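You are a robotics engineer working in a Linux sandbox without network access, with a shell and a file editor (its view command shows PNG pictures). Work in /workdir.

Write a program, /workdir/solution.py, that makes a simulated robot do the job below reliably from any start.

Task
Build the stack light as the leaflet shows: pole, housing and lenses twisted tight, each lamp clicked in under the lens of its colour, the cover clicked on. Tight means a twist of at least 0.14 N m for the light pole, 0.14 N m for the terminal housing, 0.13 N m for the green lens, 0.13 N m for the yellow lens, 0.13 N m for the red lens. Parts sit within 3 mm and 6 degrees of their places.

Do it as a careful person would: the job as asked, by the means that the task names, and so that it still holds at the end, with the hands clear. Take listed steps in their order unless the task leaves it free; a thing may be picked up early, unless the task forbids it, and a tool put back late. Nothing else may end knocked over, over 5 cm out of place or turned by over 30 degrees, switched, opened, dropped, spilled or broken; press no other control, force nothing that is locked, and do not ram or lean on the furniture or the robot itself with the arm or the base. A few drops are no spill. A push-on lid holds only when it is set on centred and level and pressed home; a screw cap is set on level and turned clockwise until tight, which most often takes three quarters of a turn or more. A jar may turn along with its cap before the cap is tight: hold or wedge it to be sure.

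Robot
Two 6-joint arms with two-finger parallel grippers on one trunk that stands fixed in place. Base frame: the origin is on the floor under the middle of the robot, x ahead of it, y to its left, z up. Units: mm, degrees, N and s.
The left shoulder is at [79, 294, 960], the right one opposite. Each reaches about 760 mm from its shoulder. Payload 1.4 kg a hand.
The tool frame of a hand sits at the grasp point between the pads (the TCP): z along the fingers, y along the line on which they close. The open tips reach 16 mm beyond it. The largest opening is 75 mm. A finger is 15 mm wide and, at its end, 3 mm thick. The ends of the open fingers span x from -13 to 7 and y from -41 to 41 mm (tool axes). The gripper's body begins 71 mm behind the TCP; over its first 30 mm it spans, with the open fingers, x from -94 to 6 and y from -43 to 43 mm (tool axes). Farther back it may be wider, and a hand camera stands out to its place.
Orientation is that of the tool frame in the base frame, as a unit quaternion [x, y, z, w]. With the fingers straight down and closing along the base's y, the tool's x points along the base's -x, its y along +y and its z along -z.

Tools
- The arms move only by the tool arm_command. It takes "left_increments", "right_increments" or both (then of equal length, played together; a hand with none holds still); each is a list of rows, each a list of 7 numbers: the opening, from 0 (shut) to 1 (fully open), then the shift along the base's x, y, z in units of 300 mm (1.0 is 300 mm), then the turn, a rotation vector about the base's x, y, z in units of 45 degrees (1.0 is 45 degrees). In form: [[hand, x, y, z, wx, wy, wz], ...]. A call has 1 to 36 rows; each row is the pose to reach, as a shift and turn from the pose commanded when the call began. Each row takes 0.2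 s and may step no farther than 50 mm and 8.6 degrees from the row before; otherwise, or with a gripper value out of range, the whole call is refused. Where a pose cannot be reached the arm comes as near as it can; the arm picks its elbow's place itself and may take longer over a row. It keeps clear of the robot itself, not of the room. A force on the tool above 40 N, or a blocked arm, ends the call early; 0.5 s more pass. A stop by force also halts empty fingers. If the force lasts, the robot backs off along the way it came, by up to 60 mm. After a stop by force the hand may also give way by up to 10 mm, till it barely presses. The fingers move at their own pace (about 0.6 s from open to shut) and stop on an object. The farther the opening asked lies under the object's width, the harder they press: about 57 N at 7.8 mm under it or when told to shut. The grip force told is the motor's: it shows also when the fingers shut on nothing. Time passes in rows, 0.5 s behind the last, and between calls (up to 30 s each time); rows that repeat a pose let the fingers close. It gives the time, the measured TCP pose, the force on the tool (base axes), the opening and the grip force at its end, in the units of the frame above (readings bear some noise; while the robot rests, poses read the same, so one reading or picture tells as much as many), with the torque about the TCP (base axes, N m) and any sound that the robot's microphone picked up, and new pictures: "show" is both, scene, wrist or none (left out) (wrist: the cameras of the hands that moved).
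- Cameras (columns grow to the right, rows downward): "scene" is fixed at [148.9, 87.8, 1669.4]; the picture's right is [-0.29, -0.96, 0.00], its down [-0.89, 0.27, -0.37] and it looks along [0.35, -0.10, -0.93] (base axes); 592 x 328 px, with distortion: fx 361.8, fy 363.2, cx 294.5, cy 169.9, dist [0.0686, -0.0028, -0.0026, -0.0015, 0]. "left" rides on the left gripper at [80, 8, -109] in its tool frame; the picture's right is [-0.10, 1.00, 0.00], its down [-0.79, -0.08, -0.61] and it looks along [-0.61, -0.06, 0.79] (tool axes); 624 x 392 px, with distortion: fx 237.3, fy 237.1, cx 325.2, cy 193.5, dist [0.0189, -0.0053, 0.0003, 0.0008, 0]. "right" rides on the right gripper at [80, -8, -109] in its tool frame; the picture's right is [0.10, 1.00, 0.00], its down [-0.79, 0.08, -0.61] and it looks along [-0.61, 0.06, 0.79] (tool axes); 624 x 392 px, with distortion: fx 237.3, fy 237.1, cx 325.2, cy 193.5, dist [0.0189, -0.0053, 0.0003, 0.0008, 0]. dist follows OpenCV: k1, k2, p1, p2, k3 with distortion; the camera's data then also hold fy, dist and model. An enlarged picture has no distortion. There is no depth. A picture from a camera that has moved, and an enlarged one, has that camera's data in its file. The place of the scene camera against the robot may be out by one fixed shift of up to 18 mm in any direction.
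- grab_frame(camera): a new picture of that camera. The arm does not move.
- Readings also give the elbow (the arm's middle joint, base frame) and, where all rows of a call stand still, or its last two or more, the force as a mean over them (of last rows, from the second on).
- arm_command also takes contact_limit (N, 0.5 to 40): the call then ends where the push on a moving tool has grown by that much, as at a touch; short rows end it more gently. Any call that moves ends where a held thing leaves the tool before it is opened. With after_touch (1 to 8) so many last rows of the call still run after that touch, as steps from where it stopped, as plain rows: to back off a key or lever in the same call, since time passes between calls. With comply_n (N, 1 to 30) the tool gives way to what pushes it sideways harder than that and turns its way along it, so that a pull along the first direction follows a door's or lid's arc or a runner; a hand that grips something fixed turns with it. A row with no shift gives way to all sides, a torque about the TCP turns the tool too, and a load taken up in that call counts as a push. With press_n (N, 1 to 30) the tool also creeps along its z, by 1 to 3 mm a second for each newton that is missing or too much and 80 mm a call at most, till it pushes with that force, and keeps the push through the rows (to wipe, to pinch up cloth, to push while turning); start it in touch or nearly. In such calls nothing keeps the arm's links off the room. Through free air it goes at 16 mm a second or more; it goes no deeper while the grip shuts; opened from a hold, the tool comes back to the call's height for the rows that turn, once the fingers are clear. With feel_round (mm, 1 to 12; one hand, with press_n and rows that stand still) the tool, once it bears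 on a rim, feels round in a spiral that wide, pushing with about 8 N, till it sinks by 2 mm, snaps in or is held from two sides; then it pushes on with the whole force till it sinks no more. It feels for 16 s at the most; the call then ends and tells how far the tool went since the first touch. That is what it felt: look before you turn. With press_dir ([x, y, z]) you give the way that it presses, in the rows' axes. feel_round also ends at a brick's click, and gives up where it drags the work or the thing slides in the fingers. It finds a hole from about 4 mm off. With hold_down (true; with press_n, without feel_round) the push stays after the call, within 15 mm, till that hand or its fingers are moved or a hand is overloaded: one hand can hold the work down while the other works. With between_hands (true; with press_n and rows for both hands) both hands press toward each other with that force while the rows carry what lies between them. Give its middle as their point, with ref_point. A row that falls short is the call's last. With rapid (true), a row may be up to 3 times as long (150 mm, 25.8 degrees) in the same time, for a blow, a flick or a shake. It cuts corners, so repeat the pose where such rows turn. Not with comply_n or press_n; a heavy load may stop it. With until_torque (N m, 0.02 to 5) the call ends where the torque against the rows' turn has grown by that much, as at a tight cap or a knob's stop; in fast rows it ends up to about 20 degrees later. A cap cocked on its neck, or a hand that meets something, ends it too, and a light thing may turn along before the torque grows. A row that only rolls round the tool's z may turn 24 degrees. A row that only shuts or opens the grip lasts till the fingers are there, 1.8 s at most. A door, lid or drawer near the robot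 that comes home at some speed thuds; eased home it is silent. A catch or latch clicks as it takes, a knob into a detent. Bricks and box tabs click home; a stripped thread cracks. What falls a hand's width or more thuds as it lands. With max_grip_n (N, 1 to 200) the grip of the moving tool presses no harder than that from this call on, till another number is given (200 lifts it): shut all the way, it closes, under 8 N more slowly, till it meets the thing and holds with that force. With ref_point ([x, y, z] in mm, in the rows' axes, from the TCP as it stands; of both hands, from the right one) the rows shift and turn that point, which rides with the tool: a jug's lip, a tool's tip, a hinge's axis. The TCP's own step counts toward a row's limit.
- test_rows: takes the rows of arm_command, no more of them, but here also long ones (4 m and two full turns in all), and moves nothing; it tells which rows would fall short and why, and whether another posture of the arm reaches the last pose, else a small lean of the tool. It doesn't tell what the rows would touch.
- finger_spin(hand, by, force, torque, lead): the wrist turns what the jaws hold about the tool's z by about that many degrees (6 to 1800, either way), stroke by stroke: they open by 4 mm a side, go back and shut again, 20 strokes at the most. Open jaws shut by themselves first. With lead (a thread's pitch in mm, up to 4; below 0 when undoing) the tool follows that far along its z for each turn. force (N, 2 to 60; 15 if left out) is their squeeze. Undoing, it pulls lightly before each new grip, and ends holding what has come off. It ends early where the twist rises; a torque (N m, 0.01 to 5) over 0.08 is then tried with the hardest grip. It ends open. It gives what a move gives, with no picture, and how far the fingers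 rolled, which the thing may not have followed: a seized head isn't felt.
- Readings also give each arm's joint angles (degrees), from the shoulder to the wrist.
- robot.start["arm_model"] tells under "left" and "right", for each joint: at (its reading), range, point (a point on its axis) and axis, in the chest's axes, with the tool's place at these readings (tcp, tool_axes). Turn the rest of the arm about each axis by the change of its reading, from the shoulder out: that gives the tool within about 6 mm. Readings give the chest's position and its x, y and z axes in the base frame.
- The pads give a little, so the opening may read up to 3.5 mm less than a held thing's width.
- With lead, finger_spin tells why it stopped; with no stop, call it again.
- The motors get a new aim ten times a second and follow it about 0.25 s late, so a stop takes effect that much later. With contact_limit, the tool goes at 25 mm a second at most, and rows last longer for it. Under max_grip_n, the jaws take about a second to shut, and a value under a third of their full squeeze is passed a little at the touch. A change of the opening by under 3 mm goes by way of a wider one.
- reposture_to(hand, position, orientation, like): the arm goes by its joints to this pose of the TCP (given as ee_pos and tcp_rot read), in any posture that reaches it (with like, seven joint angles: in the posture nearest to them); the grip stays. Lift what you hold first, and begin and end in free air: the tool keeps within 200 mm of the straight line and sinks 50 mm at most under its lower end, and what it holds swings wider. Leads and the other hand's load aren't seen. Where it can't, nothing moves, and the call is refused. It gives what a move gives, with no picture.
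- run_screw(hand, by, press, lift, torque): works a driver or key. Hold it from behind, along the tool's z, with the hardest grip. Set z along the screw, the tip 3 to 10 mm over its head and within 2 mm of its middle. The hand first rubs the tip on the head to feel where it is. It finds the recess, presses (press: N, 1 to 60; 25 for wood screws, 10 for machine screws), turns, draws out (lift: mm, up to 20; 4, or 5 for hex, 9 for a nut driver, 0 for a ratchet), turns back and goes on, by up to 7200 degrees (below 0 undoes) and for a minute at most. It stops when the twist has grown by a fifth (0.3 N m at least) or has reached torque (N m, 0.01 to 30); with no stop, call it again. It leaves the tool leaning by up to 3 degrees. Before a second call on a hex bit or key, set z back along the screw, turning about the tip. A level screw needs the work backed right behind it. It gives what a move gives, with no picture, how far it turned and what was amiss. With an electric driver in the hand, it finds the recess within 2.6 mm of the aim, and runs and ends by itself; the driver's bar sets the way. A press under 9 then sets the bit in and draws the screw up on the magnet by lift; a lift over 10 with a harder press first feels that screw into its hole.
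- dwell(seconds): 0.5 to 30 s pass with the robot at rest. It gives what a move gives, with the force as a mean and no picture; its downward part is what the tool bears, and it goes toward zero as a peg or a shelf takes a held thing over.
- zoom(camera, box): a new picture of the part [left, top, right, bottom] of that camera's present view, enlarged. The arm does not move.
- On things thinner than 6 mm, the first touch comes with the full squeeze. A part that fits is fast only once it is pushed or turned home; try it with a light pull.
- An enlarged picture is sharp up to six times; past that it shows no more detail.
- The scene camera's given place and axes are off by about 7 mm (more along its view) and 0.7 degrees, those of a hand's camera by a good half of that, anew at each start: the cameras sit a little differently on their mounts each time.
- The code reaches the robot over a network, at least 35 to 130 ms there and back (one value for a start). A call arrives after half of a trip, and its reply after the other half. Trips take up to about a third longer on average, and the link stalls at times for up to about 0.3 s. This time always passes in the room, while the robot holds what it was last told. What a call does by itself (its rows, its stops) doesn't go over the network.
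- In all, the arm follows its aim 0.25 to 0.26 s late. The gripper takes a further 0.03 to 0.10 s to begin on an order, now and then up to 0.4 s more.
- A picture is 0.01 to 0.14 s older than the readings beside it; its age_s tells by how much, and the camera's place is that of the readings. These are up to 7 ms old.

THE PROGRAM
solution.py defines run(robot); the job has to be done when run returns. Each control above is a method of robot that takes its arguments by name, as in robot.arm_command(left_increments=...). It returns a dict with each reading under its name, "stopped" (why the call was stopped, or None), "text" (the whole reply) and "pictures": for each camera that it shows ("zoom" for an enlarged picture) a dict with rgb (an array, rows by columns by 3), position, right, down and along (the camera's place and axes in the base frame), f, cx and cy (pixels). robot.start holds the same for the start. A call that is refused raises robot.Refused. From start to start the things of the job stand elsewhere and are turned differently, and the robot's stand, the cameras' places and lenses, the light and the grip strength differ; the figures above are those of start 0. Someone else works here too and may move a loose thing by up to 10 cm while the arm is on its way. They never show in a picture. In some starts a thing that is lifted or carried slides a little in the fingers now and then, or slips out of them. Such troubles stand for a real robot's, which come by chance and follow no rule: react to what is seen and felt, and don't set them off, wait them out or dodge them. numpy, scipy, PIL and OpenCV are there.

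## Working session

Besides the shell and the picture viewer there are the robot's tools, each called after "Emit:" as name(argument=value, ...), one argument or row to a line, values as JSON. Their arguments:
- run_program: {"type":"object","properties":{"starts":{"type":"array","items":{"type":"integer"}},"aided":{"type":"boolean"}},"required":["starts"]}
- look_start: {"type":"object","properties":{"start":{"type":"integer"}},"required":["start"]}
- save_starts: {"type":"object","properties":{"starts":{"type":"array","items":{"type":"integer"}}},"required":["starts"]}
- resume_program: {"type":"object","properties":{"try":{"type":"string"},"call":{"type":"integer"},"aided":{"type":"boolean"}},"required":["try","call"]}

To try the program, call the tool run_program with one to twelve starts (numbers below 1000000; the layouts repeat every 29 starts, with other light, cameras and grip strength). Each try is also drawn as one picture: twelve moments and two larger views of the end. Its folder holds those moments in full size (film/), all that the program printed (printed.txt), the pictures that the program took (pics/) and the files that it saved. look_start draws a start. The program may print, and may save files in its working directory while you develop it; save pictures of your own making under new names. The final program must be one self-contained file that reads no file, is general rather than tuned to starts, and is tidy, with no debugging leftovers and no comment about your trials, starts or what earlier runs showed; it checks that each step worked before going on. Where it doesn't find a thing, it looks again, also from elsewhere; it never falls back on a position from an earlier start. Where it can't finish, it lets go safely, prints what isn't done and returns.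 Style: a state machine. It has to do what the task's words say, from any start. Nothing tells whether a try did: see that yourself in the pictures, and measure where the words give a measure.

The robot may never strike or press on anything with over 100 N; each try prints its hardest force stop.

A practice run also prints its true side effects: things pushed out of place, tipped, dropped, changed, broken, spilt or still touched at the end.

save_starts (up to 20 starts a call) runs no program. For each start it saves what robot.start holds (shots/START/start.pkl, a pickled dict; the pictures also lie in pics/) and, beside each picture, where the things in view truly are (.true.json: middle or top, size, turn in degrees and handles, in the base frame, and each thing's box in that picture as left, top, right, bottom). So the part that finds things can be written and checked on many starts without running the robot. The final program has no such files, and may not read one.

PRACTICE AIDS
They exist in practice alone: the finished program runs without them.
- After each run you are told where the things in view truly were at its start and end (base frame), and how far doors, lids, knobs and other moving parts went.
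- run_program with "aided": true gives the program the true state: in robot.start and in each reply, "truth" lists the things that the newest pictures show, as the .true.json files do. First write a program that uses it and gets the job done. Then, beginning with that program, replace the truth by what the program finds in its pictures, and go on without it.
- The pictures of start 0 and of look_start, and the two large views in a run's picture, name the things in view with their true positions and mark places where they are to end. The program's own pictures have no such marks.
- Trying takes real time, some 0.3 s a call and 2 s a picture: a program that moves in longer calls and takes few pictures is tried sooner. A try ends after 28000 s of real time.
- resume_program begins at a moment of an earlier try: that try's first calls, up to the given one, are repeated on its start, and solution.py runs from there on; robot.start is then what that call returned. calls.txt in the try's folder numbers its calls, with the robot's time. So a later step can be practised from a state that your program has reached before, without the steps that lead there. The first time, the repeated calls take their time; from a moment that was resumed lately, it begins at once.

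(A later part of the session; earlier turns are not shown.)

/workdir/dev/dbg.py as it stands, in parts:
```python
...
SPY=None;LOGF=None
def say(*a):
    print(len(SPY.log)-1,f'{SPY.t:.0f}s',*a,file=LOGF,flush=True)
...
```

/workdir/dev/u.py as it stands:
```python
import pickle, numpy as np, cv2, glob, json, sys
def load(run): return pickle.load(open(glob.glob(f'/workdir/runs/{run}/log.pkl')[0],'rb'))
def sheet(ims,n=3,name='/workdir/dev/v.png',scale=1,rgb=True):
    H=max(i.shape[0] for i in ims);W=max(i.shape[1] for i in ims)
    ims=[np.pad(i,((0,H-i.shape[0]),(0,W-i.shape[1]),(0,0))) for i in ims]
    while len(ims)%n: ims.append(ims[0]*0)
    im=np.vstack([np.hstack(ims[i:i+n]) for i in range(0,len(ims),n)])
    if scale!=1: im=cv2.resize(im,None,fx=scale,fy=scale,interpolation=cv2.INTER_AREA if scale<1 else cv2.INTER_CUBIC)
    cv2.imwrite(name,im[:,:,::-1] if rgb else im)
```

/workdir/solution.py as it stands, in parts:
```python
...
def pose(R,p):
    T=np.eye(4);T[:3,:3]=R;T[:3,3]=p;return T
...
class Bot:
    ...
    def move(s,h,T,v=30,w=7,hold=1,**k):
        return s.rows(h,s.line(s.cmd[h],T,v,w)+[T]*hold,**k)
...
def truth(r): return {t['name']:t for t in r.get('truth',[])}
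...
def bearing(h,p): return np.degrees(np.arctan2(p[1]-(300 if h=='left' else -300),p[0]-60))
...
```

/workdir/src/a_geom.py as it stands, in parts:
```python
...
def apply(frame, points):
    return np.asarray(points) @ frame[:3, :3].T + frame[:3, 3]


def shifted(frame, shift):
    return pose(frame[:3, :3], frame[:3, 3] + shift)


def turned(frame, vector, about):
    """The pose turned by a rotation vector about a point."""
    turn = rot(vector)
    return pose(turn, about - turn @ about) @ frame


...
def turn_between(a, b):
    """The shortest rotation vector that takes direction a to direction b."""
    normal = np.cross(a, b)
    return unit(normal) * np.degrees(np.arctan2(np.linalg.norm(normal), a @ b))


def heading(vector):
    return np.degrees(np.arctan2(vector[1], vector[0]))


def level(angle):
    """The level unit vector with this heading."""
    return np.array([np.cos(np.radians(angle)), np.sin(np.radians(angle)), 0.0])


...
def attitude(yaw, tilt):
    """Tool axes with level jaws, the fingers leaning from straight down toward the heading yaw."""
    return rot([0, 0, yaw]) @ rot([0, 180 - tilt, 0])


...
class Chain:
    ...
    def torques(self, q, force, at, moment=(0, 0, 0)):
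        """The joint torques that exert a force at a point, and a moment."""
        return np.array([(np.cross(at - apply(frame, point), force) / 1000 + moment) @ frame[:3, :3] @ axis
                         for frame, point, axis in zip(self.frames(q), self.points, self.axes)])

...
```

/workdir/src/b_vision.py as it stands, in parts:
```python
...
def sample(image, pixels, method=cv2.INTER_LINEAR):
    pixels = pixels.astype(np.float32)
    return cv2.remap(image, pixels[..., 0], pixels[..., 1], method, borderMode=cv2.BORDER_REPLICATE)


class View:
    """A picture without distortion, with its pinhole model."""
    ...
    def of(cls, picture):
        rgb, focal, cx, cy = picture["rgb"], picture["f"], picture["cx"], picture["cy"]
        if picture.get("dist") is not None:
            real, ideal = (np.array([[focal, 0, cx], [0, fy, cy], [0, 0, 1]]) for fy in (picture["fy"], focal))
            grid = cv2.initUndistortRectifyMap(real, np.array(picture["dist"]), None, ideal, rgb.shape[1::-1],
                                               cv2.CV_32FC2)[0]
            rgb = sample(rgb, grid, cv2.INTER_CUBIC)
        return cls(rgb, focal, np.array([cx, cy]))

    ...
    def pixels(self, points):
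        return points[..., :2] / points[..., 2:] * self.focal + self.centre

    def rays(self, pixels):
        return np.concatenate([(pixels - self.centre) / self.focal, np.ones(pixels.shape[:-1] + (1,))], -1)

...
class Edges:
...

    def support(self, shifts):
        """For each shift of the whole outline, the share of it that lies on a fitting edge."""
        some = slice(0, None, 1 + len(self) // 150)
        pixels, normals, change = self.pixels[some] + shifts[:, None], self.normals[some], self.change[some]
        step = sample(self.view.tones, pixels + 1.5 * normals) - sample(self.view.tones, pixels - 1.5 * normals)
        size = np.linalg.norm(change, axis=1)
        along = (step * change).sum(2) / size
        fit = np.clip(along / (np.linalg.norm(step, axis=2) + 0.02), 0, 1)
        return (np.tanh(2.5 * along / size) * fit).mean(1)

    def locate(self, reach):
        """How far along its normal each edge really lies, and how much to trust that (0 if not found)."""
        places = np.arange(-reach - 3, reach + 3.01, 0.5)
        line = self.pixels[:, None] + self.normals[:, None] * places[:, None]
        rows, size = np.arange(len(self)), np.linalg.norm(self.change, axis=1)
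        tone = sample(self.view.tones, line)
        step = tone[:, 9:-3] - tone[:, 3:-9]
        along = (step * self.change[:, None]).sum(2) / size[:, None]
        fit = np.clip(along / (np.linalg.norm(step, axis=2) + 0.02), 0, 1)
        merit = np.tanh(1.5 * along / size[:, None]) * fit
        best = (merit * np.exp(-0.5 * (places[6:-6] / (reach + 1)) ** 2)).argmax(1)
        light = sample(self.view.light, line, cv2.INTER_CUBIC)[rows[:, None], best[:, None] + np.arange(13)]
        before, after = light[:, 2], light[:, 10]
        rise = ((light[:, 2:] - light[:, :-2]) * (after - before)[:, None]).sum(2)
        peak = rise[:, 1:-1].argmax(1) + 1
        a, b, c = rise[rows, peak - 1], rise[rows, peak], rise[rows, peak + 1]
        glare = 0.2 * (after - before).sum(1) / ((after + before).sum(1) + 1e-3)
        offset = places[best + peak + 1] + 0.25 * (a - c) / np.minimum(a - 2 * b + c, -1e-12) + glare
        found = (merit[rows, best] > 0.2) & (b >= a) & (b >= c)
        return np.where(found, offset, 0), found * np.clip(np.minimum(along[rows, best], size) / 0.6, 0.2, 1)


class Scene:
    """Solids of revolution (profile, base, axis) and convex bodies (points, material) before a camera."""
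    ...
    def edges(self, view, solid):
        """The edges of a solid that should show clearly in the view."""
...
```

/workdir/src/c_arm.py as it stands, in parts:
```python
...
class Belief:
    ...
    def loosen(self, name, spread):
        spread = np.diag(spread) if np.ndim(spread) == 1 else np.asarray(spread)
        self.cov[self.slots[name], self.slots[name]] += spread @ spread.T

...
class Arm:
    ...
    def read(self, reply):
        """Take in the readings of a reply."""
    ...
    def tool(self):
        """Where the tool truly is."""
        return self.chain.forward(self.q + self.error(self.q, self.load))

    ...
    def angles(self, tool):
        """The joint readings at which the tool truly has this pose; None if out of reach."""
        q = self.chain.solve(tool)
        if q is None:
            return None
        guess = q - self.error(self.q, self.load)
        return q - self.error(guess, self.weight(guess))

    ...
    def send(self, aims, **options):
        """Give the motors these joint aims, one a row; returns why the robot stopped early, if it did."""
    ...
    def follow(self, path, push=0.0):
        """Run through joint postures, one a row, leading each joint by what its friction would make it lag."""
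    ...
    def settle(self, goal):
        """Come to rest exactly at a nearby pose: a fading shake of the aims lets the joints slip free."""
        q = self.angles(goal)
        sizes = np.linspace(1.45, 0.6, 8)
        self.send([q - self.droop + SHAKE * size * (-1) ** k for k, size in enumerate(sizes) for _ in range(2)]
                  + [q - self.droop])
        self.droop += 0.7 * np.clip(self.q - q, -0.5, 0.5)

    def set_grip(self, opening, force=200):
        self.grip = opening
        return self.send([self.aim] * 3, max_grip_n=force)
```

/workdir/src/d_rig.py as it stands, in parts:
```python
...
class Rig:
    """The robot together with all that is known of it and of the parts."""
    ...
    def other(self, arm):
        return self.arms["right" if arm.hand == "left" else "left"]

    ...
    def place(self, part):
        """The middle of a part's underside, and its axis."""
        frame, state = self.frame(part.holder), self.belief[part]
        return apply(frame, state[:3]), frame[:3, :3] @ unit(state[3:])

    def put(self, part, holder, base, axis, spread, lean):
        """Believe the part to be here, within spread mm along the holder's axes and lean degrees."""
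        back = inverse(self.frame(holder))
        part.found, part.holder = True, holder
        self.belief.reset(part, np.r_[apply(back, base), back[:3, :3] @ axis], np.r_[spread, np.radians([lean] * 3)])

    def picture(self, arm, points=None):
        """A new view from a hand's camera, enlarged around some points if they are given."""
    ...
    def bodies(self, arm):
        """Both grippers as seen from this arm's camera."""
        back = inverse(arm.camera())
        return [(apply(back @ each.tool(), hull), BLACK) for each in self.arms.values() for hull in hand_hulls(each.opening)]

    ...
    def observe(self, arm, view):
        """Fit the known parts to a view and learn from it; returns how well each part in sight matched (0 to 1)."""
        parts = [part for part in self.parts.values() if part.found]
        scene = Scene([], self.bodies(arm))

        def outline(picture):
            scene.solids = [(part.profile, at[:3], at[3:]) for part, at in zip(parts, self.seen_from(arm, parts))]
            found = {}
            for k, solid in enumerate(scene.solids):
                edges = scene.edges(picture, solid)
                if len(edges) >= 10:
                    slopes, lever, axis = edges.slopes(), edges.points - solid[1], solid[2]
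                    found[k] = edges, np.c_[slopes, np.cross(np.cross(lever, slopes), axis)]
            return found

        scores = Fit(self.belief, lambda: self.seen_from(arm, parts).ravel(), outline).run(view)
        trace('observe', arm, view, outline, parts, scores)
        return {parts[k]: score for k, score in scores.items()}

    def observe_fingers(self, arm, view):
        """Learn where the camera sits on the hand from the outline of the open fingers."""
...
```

```bash
cd /workdir/dev; cat > t2.py <<'E'
import glob,sys,os
for f in sorted(glob.glob('/workdir/src/[a-d]_*.py'))+['/workdir/dev/dbg.py']: exec(open(f).read())
from u import load,sheet
for run in('006_start29','007_start0'):
  L=load(run)
  for (n0,k0,r0,_),(n,k,r,_) in zip(L,L[1:]):
    if n!='zoom':continue
    F=View.of(list(r0['pictures'].values())[0]);Z=View.of(r['pictures']['zoom']);z=Z.focal/F.focal
    g=np.stack(np.meshgrid(np.arange(Z.size[0]),np.arange(Z.size[1])),-1)
    A=cv2.GaussianBlur(sample(F.light,F.pixels(Z.rays(g)),cv2.INTER_CUBIC).mean(2),(0,0),z);B=cv2.GaussianBlur(Z.light.mean(2),(0,0),z*1.4)
    W=cv2.findTransformECC(A,B,np.eye(2,3,dtype=np.float32),cv2.MOTION_AFFINE)[1]
    print(k['box'],round(z,2),Z.centre,(W@[312,194,1]-[312,194]),(np.diag(W)-1)*1000)
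sheet([cv2.imread(f'/tmp/o/o00{i}.jpg') for i in(45,47,49,51,53,55)],rgb=False)
E
python3 t2.py
```

```text
[248, 55, 401, 208] 2.55 [313.9 351.3] [-0.91 -5.17] [ 1.48 21.55]
[284, 69, 388, 173] 3.75 [271.5 465. ] [0.69 0.3 ] [-3.61 -4.48]
[266, 88, 370, 191] 3.78 [339.  397.6] [0.57 1.07] [-1.83  9.94]
[268, 73, 378, 183] 3.54 [319.8 425.6] [2.01 5.35] [-0.95 -9.55]
[263, 71, 382, 190] 3.28 [320.9 399.8] [ 0.56 -0.59] [-0.1   4.76]
[283, 68, 370, 154] 4.54 [306.1 567.6] [1.49 4.34] [7.18 8.76]
[225, 125, 435, 255] 2.98 [298.  204.6] [0.84 0.44] [0.99 1.9 ]
[225, 125, 435, 255] 2.98 [298.  204.6] [0.96 0.75] [ 1.2  -1.77]
[225, 125, 435, 255] 2.98 [298.  204.6] [0.92 0.51] [ 0.66 -0.01]
[225, 125, 435, 255] 2.98 [298.  204.6] [0.87 0.83] [2.85 2.26]
[225, 125, 435, 255] 2.98 [298.  204.6] [1.  1.2] [1.99 4.81]
[225, 125, 435, 255] 2.98 [298.  204.6] [1.   0.88] [0.97 1.34]
[225, 125, 435, 255] 2.98 [298.  204.6] [0.87 0.71] [0.98 2.31]
[225, 125, 435, 255] 2.98 [298.  204.6] [0.65 0.29] [-3.6  -3.28]
```

View /workdir/dev/v.png

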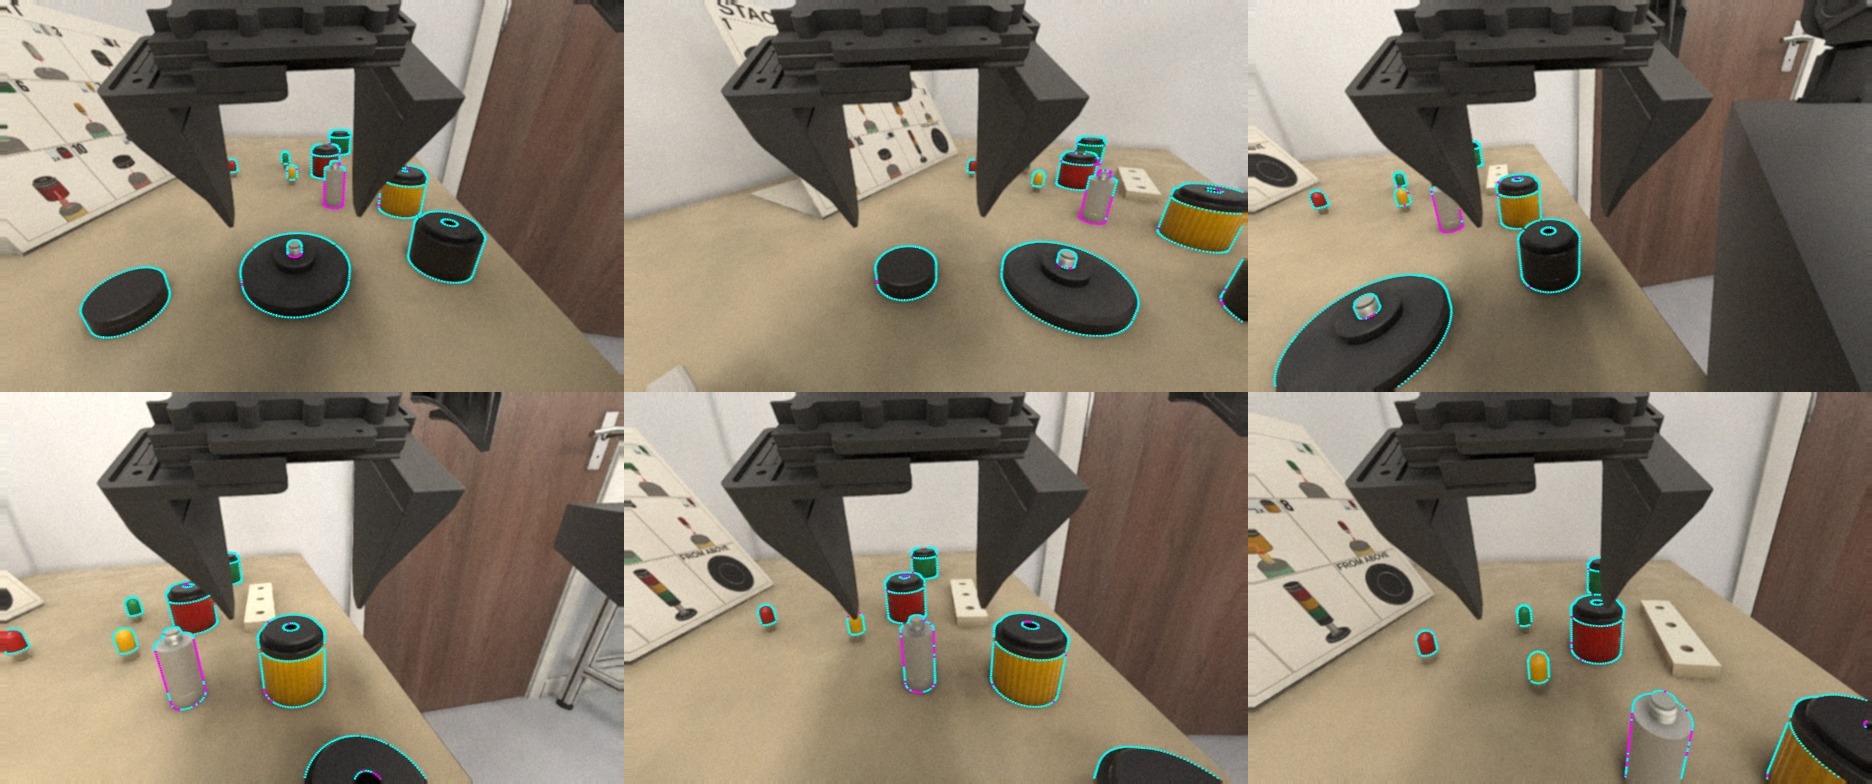

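```bash
cd /workdir; python3 - <<'E'
s=open('src/b_vision.py').read()
s=s.replace("return cls(rgb, focal, np.array([cx, cy]))","return cls(rgb, focal, np.array([cx, cy]) - 0.5)")
a=s.index("    def support(");b=s.index("        best = (merit")
s=s[:a]+'''    @staticmethod
    def merit(steps, change):
        """How well steps of tone agree with the expected change; between pale things, hue counts most."""
        stress = np.where(abs(change[:, :1]) < 0.25, [0.25, 1, 1], 1)
        steps, change = steps * stress, change * stress
        size = np.linalg.norm(change, axis=1)
        along = (steps * change).sum(2) / size
        return np.tanh(1.8 * along / size) * np.clip(along / (np.linalg.norm(steps, axis=2) + 0.02), 0, 1)

    def support(self, shifts):
        """For each shift of the whole outline, how well it lies on fitting edges."""
        some = slice(0, None, 1 + len(self) // 150)
        pixels, across = self.pixels[some] + shifts[:, None], 1.5 * self.normals[some]
        steps = sample(self.view.tones, pixels + across) - sample(self.view.tones, pixels - across)
        return self.merit(steps, self.change[some]).mean(1)

    def locate(self, reach):
        """How far along its normal each edge really lies, and how much to trust that (0 if not found)."""
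        places = np.arange(-reach - 3, reach + 3.01, 0.5)
        line = self.pixels[:, None] + self.normals[:, None] * places[:, None]
        rows, tone = np.arange(len(self)), sample(self.view.tones, line).swapaxes(0, 1)
        merit = self.merit(tone[9:-3] - tone[3:-9], self.change).T
'''+s[b:]
s=s.replace("found * np.clip(np.minimum(along[rows, best], size) / 0.6, 0.2, 1)","found * np.clip(contrast / 0.6, 0.2, 1)").replace("        return np.where(found, offset","        contrast = merit[rows, best] * np.linalg.norm(self.change, axis=1)\n        return np.where(found, offset")
open('src/b_vision.py','w').write(s)
s=open('src/d_rig.py').read()
s=s.replace("        scene = Scene([], self.bodies(arm))\n","        scene = Scene([], self.bodies(arm))\n        for hand in self.arms:\n            self.belief.loosen((hand, \"slack\"), np.full(6, 0.02))\n")
open('src/d_rig.py','w').write(s)
E
cat > exp/h.py <<'E'
def st(a,tag=''):
    T=a.tool();say(tag,a.hand,T[:3,3],'z',np.degrees(T[:2,2]),'yaw',round(heading(-T[:3,0]),1),'lag',a.aim-a.q,'F',a.force,'M',a.torque,'op',a.opening,a.rig.reading[a.hand+'_grip_force'])
def tr(*ns): say('truth',[(n,SPY.truth[n]['centre'],SPY.truth[n]['yaw'],SPY.truth[n]['tilt'],{k:v for k,v in SPY.truth[n].items() if k not in('name','centre','size','yaw','tilt','box')}) for n in ns])
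def ball(p,r,z0=None,z1=None): return np.array(p)+box((-r,r),(-r,r),(-r if z0 is None else z0,r if z1 is None else z1))
def look(a,pts=None): return a.rig.observe(a,a.rig.picture(a,pts))
def at(a,p,yaw=0,tilt=0): return pose(attitude(a.bearing(p)+yaw,tilt),p)
def setup(robot):
    rig=Rig(robot);L,R=rig.arms['left'],rig.arms['right']
    for n,t in SPY.truth.items(): rig.put(rig.parts[n],None,t['centre'][:2]+[740],UP,[.4,.4,.05],.05)
    for a in(L,R):
        v=View.of(robot.start['pictures'][a.hand]);say('fing',rig.observe_fingers(a,v));rig.observe(a,v)
    for a,p,y,t in[(L,[400,200,880],50,0),(L,[380,230,860],-60,10),(R,[420,-100,880],50,0),(R,[450,-60,860],-30,10),(R,[400,-120,860],0,35)]:
        a.move(at(a,p,y,t));look(a)
    for a in(L,R): say('fing',rig.observe_fingers(a,rig.picture(a,apply(a.tool(),box((0,),(-50,50),(-30,16))))))
    return rig,L,R
def watch(R,p,dist=200,tilt=45):
    b=R.bearing(p);R.move(pose(attitude(b,tilt),p-level(b)*dist+[0,0,70]));look(R)
def pick(a,part,z,yaw=0,tilt=0,force=200):
    rig=a.rig;p=rig.place(part)[0]+[0,0,z];a.grip=min(75,2*part.radius+30)
    a.move(at(a,p+[0,0,70],yaw,tilt));look(a);look(a,ball(p,part.radius,-z,part.height-z))
    p=rig.place(part)[0]+[0,0,z];G=at(a,p,yaw,tilt);G=shifted(G,G[:3,0]*3);a.move(G,8);st(a,'down');say('want',G[:3,3]);a.settle(G);st(a,'settled')
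    a.set_grip(0,force);st(a,'grip');b,ax=rig.place(part);rig.put(part,a,b,ax,[1.5,1.5,1.5],2);say('inhand',rig.belief[part])
    a.move(shifted(a.tool(),[0,0,70]),10);rig.belief.loosen(part,[1,1,1,.03,.03,.03]);look(a,ball(rig.place(part)[0],part.radius+5,0,part.height));say('inhand',rig.belief[part]);tr(part.name)
def goal(a,part,seat,gap):
    b,ax=a.rig.place(part);return shifted(turned(a.tool(),turn_between(ax,UP),b),seat+UP*gap-b)
def rel(rig,part,under,tag=''):
    b,ax=rig.place(part);say(tag,'rel',b-rig.place(under)[0],np.degrees(ax[:2]))
def both(a,part,under,h):
    rig=a.rig;s=rig.place(under)[0]+UP*h;rig.belief.loosen(part,[.2,.2,.2,.005,.005,.005]);rel(rig,part,under,'pred')
    look(a,ball(s,30,-20,part.height+15));rel(rig,part,under,'own');look(rig.other(a),ball(s,30,-20,part.height+15));rel(rig,part,under,'other')
def pushq(a,F,at_,M=0): return a.chain.torques(a.q,np.array([0,0,-F]),at_,np.array([0,0,M]))/STIFFNESS
E
cat > exp/e4.py <<'E'
def main(robot):
    rig,L,R=setup(robot);P=rig.parts;foot,pole=P['foot'],P['pole']
    watch(R,rig.place(foot)[0]+[0,0,50])
    pick(L,pole,38)
    seat=lambda:rig.place(foot)[0]+UP*20
    L.move(at(L,seat()+[0,0,80],-60));look(L)
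    L.move(goal(L,pole,seat(),16),8);both(L,pole,foot,20)
    for g in(13,11,11):
        L.settle(goal(L,pole,seat(),g));both(L,pole,foot,20)
    L.settle(goal(L,pole,seat(),5));st(L,'set');both(L,pole,foot,20);tr('pole','foot')
    for F in(3,6):
        L.send([L.q+pushq(L,F,seat())-L.droop]*3);st(L,'push');both(L,pole,foot,20)
    for k in range(5):
        for i in range(4):
            b=rig.place(pole)[0];G=goal(L,pole,seat(),b[2]-seat()[2])
            L.follow([L.angles(turned(G,[0,0,-d],seat())) for d in np.linspace(5,35,7)],pushq(L,6,seat()));st(L,'turn');rig.belief.loosen(foot,[.5,.5,0,0,0,0]);rig.belief.loosen(pole,[.5,.5,.5,.01,.01,.01])
            look(R,ball(seat(),30,-20,70));rel(rig,pole,foot);tr('pole','foot')
        G=L.tool();L.send([L.q-L.droop]*2);L.set_grip(45);st(L,'open')
        L.follow([L.angles(turned(G,[0,0,d],seat())) for d in np.linspace(7,140,20)]);L.settle(turned(G,[0,0,140],seat()));L.set_grip(0);st(L,'regrip')
    L.send([L.q-L.droop]*2);L.set_grip(45);L.move(shifted(L.tool(),[0,0,70]),10)
E
cat > b.sh <<'E'
#!/bin/bash
# usage: b.sh exp/file.py ... -> development build
cd /workdir; cat src/[a-d]_*.py dev/dbg.py "$@" > solution.py; python3 -m py_compile solution.py
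E
chmod +x b.sh; ./b.sh exp/h.py exp/e4.py
```

```text
(no output)
```

Emit:
run_program(
  starts=[0],
  aided=true,
)

```text
start 0: the program ran to its end; ended at 187 s after 113 calls; force stops 0; side effects: none; picture: runs/008_start0/film.png
truly, at the start (base frame, mm): light foot middle [333.0, 150.0, 754.0], turned -127.0 degrees; light pole middle [416.0, 37.0, 769.0], turned 146.0 degrees; terminal housing middle [272.0, 39.0, 760.0], turned 48.0 degrees; green lamp insert middle [599.0, 5.0, 757.0], turned -161.0 degrees; green lens middle [633.0, -168.0, 766.0], turned -116.0 degrees; yellow lamp insert middle [511.0, 44.0, 757.0], turned 166.0 degrees; yellow lens middle [357.0, -22.0, 766.0], turned 17.0 degrees; red lamp insert middle [610.0, 109.0, 757.0], turned -72.0 degrees; red lens middle [522.0, -34.0, 766.0], turned -120.0 degrees; top cover middle [371.0, 268.0, 747.0], turned 165.0 degrees; guard post middle [222.0, 319.0, 755.0], turned -45.0 degrees; lamp holder middle [488.0, -113.0, 747.0], turned -45.0 degrees; stack light leaflet middle [719.0, 280.0, 873.0], turned -44.0 degrees
truly, at the end (base frame, mm): light foot middle [338.0, 142.0, 754.0], turned -117.0 degrees; light pole middle [338.0, 142.0, 792.0], turned -144.0 degrees; terminal housing middle [272.0, 39.0, 760.0], turned 48.0 degrees; green lamp insert middle [599.0, 5.0, 757.0], turned -161.0 degrees; green lens middle [633.0, -168.0, 766.0], turned -116.0 degrees; yellow lamp insert middle [511.0, 44.0, 757.0], turned 166.0 degrees; yellow lens middle [357.0, -22.0, 766.0], turned 17.0 degrees; red lamp insert middle [610.0, 109.0, 757.0], turned -72.0 degrees; red lens middle [522.0, -34.0, 766.0], turned -120.0 degrees; top cover middle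 [371.0, 268.0, 747.0], turned 165.0 degrees; guard post middle [222.0, 319.0, 755.0], turned -45.0 degrees; guard post middle [169.0, 363.0, 755.0], turned -45.0 degrees; lamp holder middle [488.0, -113.0, 747.0], turned -45.0 degrees; guard post middle [117.0, 407.0, 755.0], turned -45.0 degrees; stack light leaflet middle [719.0, 280.0, 873.0], turned -44.0 degrees
```

```bash
cd /workdir; sed "s/'foot_top_z': //g; s/  */ /g" runs/008*/log.txt | cut -c1-230 | head -120
```

```text
0 0s fing 1.0
0 0s obs left x1.0 F0.99 P0.69 H0.86 C1.00 r1.00 G1.00 Y0.97 R0.98
0 0s fing 0.9
0 0s obs right x1.0 F1.00 P0.61 H1.00 C1.00 G1.00 Y0.99 R1.00
1 3s REPLY None ["left joints allow a turn about the tool's z of: [170.0, -70.0]"]
2 3s obs left x1.0 F0.91 P0.59 C1.00 g1.00 y0.87 r1.00 R0.96
3 9s REPLY None ["left joints allow a turn about the tool's z of: [60.0, -190.0]"]
4 9s obs left x1.0 F1.00 P0.64 H1.00 C0.94 y0.83 r1.00 Y0.96 R0.95
5 14s REPLY None ["right joints allow a turn about the tool's z of: [170.0, -70.0]"]
6 14s obs right x1.0 F1.00 P0.50 H1.00 g1.00 y0.87 G0.93 Y0.90 R1.00
7 18s REPLY None ["right joints allow a turn about the tool's z of: [90.0, -150.0]"]
8 18s obs right x1.0 F0.91 P0.58 g1.00 y0.86 Y1.00 R0.99
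9 21s REPLY None ["right joints allow a turn about the tool's z of: [120.0, -120.0]"]
10 21s obs right x1.0 F0.99 P0.55 H0.56 C1.00 g1.00 y0.94 r0.78 G0.96 Y0.91 R1.00
11 21s fing 0.791005291005291
12 21s fing 0.9654255319148937
13 25s REPLY None ["right joints allow a turn about the tool's z of: [120.0, -70.0]"]
14 25s obs right x1.0 F0.94 P0.74 H1.00 C1.00 y1.00 r1.00 Y0.98 R0.98
15 28s REPLY None ["left joints allow a turn about the tool's z of: [120.0, -120.0]"]
16 28s obs left x1.0 P0.91 r1.00 Y0.98 R0.97
17 28s obs left x4.5 P0.68 Y0.64
18 31s REPLY None ["left joints allow a turn about the tool's z of: [120.0, -120.0]"]
18 31s down left [415.21 36.84 783.04] z [ 0.42 -0.37] yaw -36.4 lag [ 0.36 1.66 0.77 -0.76 0.74 0.57] F [0.2 0.1 1.6] M [-0.01 0.04 0. ] op 54.9 0.0
18 31s want [414. 38.64 778.01]
19 35s REPLY None ["left joints allow a turn about the tool's z of: [120.0, -120.0]"]
19 35s settled left [413.81 38.62 775.27] z [-0.3 0.19] yaw -36.4 lag [ 0.11 -0.93 0.24 -0.29 0.02 0.08] F [ 1.7 -1. -0.7] M [ 0.02 0.01 -0.02] op 54.9 0.0
20 37s REPLY None ["left joints allow a turn about the tool's z of: [120.0, -120.0]"]
20 37s grip left [413.71 38.6 775.26] z [-0.31 0.2 ] yaw -36.4 lag [ 0.09 -0.92 0.23 -0.3 0.03 0.08] F [ 2. -1.1 0.5] M [0.05 0.05 0.01] op 23.9 57.2
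20 37s inhand [-3.43 0.22 35.23 0.01 -0. -1. ]
21 39s REPLY None ["left joints allow a turn about the tool's z of: [120.0, -120.0]"]
22 39s obs left x2.7 P0.03 y0.98 Y0.78 R0.93
22 39s inhand [-3.43 0.22 35.23 0.01 -0. -1. ]
22 39s truth [('pole', [416.0, 37.0, 834.0], 146.0, 0, {[805.0, 864.0]})]
23 43s REPLY None ["left joints allow a turn about the tool's z of: [60.0, -180.0]"]
24 43s obs left x1.0 F0.99 P0.61 H1.00 g1.00 y0.97 G0.99 Y0.97 R0.98
25 45s REPLY None ["left joints allow a turn about the tool's z of: [60.0, -180.0]"]
25 45s pred rel [-0.26 -0.77 37.01] [-0.19 0.09]
26 45s obs left x2.1 F0.95 P0.44 H0.91 Y0.90 R0.94
26 45s own rel [ 0.28 -1.04 37.08] [-0.32 0.11]
27 45s obs right x4.1 F0.90 P0.79 H0.49 C0.96
27 45s other rel [ 0.33 -0.22 38.58] [-0.43 1.03]
28 50s REPLY None ["left joints allow a turn about the tool's z of: [60.0, -180.0]"]
28 50s pred rel [-0.8 1.34 33.21] [-0.07 0.11]
29 50s obs left x2.1 F0.96 P0.57 H0.88 Y0.84 R1.00
29 50s own rel [-1.57 1.02 32.6 ] [0.07 0.2 ]
30 50s obs right x4.1 F0.90 P0.75 H0.49 C1.00
30 50s other rel [-1.63 0.97 32.35] [-0.01 0.14]
31 54s REPLY None ["left joints allow a turn about the tool's z of: [60.0, -180.0]"]
31 54s pred rel [ 1.42 -0.8 32.15] [-0.2 0.26]
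32 54s obs left x2.0 F0.94 P0.63 H0.93 Y0.97 R1.00
32 54s own rel [ 1.16 -1.09 32.05] [-0.31 0.18]
33 54s obs right x4.1 F0.90 P0.74 H0.54 C0.99
33 54s other rel [ 1.14 -1.05 32.08] [-0.32 0.2 ]
34 59s REPLY None ["left joints allow a turn about the tool's z of: [60.0, -180.0]"]
34 59s pred rel [ 0.75 -0.8 30.97] [-0.13 -0.03]
35 59s obs left x2.0 F0.90 P0.65 H0.91 Y0.90
35 59s own rel [ 0.39 -0.33 30.66] [-0.27 -0.25]
36 59s obs right x4.1 F0.90 P0.71 H0.52 C1.00
36 59s other rel [ 0.39 -0.23 30.86] [-0.22 -0.27]
37 64s REPLY None ["left joints allow a turn about the tool's z of: [60.0, -180.0]"]
37 64s set left [332.26 153.93 798.91] z [0.14 0.54] yaw -89.3 lag [-0.04 -0.21 -0.18 -0.09 0.06 0.22] F [ 1. 0.3 -0.5] M [ 0.14 0.21 -0.02] op 23.9 56.6
37 64s pred rel [-0.82 0.49 25.88] [-0.03 -0.2 ]
38 64s obs left x2.0 F0.92 P0.65 H0.70 Y1.00
38 64s own rel [-0.1 0.04 25.73] [-0.3 0.08]
39 64s obs right x4.1 F0.87 P0.86 H0.51 C0.99
39 64s other rel [-0.13 0.17 25.89] [-0.29 0.14]
39 64s truth [('pole', [333.0, 150.0, 795.0], 93.0, 0, {[766.0, 825.0]}), ('foot', [333.0, 150.0, 755.0], -127.0, 0, {[740.0, 769.0]})]
40 66s REPLY None ["left joints allow a turn about the tool's z of: [60.0, -180.0]"]
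40 66s push left [332.79 153.74 798.53] z [0.15 0.49] yaw -89.3 lag [-0.05 0.28 0.25 -0.34 -0.22 0.15] F [1. 0.1 0.9] M [ 0.14 0.28 -0.01] op 23.9 57.1
40 66s pred rel [-0.2 0.16 25.59] [-0.25 0.12]
41 66s obs left x2.0 F0.93 P0.67 H0.64 Y0.93
41 66s own rel [-0.03 -0.02 25.68] [-0.45 0.19]
42 66s obs right x4.1 F0.88 P0.85 H0.53 C0.99
42 66s other rel [-0.07 0.17 25.84] [-0.33 0.07]
43 67s REPLY None ["left joints allow a turn about the tool's z of: [60.0, -180.0]"]
43 67s push left [332.76 153.79 798.55] z [0.09 0.45] yaw -89.3 lag [-0.01 0.95 0.57 -0.59 -0.42 0.14] F [ 1. -1.8 4.3] M [0.06 0.36 0.05] op 23.9 57.5
43 67s pred rel [-0.25 0.21 25.69] [-0.28 0.09]
44 67s obs left x2.0 F0.93 P0.64 H0.64 Y0.93
44 67s own rel [-0.03 0.07 25.75] [-0.58 0.06]
45 67s obs right x4.1 F0.88 P0.86 H0.53 C0.99
45 67s other rel [-0.04 0.2 25.84] [-0.48 -0.09]
46 70s REPLY None ["left joints allow a turn about the tool's z of: [20.0, -220.0]"]
46 70s turn left [335.43 153.37 798.88] z [0.32 0.24] yaw -123.5 lag [ 0.36 -0.29 1.15 -0.92 -0.44 -1.26] F [ 1.8 -1. 4. ] M [-0.09 -0.01 0.04] op 23.9 57.4
47 70s obs right x4.2 F0.91 P0.71 H0.51 C0.97
47 70s rel [ 0.32 0.47 25.51] [-0.12 0.02]
47 70s truth [('pole', [333.0, 150.0, 795.0], 59.0, 0, {[765.0, 824.0]}), ('foot', [333.0, 150.0, 754.0], -127.0, 0, {[740.0, 769.0]})]
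48 73s REPLY None ["left joints allow a turn about the tool's z of: [0.0, -250.0]"]
48 73s turn left [335.94 152.8 798.62] z [ 0.74 -0.07] yaw -152.2 lag [-0.45 -0.75 1.83 -0.69 -0.7 -0.4 ] F [ 2.7 -3.8 2.1] M [0.17 0.32 0.08] op 23.9 56.8
49 73s obs right x4.2 F0.91 P0.84 H0.52 C0.99
49 73s rel [ 0.16 0.43 25.44] [-0.15 0.35]
49 73s truth [('pole', [333.0, 150.0, 795.0], 30.0, 0, {[765.0, 824.0]}), ('foot', [333.0, 150.0, 755.0], -127.0, 0, {[740.0, 769.0]})]
50 75s REPLY None ["left joints allow a turn about the tool's z of: [0.0, -250.0]"]
50 75s turn left [339.79 163.78 801.11] z [ 2.65 -3.02] yaw -149.9 lag [-1.02 -0.43 2.16 2.03 0.33 0.19] F [ 2.4 -4.4 3.2] M [0.2 0.25 0. ] op 23.9 56.6
51 75s obs right x4.2 F0.04 P0.73 H0.59 C1.00
51 75s rel [ 6.56 8.68 27.87] [-2.37 3.51]
51 75s truth [('pole', [337.0, 159.0, 798.0], 32.0, 4, {[767.0, 828.0]}), ('foot', [339.0, 157.0, 758.0], -116.0, 4, {[739.0, 777.0]})]
52 78s REPLY None ["left joints allow a turn about the tool's z of: [0.0, -250.0]"]
52 78s turn left [341.46 164.15 800.97] z [ 2.88 -2.5 ] yaw -150.0 lag [-0.84 -1.08 2.08 2.9 0.44 0.3 ] F [ 3.2 -4.1 0.4] M [0.14 0.13 0.03] op 23.9 57.6
53 78s obs right x4.2 F0.04 P0.70 H0.60 C0.98
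53 78s rel [ 6.75 10.51 27.31] [-2.16 2.73]
53 78s truth [('pole', [338.0, 161.0, 797.0], 32.0, 4, {[767.0, 828.0]}), ('foot', [340.0, 159.0, 757.0], -113.0, 3, {[739.0, 775.0]})]
54 79s REPLY None ["left joints allow a turn about the tool's z of: [0.0, -250.0]"]
55 80s REPLY None ["left joints allow a turn about the tool's z of: [0.0, -250.0]"]
55 80s open left [341.37 163.35 800.97] z [ 2.96 -2.6 ] yaw -150.1 lag [-0.33 -0.23 -0.15 0.38 0.14 0.2 ] F [ 0.1 -0.3 0.6] M [ 0. -0.01 -0.02] op 45.0 0.1
56 85s REPLY None ["left joints allow a turn about the tool's z of: [140.0, -100.0]"]
57 89s REPLY None ["left joints allow a turn about the tool's z of: [140.0, -100.0]"]
58 91s REPLY None ["left joints allow a turn about the tool's z of: [140.0, -100.0]"]
58 91s regrip left [320.53 155.95 801.76] z [-0.05 5.93] yaw -9.4 lag [ 0.74 -0.14 -0.19 -0.79 -2.21 0.42] F [0.3 3.4 1.8] M [-0.23 -0.07 0.06] op 23.2 57.0
59 93s REPLY None ["left joints allow a turn about the tool's z of: [100.0, -140.0]"]
59 93s turn left [327.59 166.7 800.11] z [-0.97 3.4 ] yaw -43.1 lag [ 1.15 0.23 0.59 -2.3 -1.7 -0.93] F [0.6 3. 2. ] M [-0.17 -0.13 0.11] op 23.2 56.8
60 93s obs right x4.2 F0.80 P0.00 H0.68 C1.00
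60 93s rel [-10.97 11.83 26.59] [ 0.51 -2.87]
60 93s truth [('pole', [341.0, 155.0, 795.0], 12.0, 0, {[765.0, 824.0]}), ('foot', [341.0, 155.0, 755.0], -114.0, 0, {[740.0, 769.0]})]
61 95s REPLY None ["left joints allow a turn about the tool's z of: [70.0, -170.0]"]
61 95s turn left [336.51 171.11 800. ] z [-0.65 3.92] yaw -76.8 lag [ 1.18 -0.72 1.05 -3.21 -2.98 -1.36] F [2.3 2.2 2.7] M [ 0.01 -0.4 0.05] op 23.2 57.1
62 95s obs right x4.3 F0.82 P0.03 H0.57 C1.00
62 95s rel [-3.99 15.21 26.44] [ 0.55 -3.24]
62 95s truth [('pole', [341.0, 155.0, 794.0], -21.0, 0, {[765.0, 824.0]}), ('foot', [341.0, 155.0, 755.0], -114.0, 0, {[740.0, 769.0]})]
63 98s REPLY None ["left joints allow a turn about the tool's z of: [30.0, -210.0]"]
63 98s turn left [346.47 168.95 799.71] z [1.56 3.12] yaw -110.2 lag [ 1.32 -0.74 1.16 -1.29 -3.8 -1.42] F [1.6 1.9 3.1] M [-0.17 -0.35 0.03] op 23.2 57.0
```

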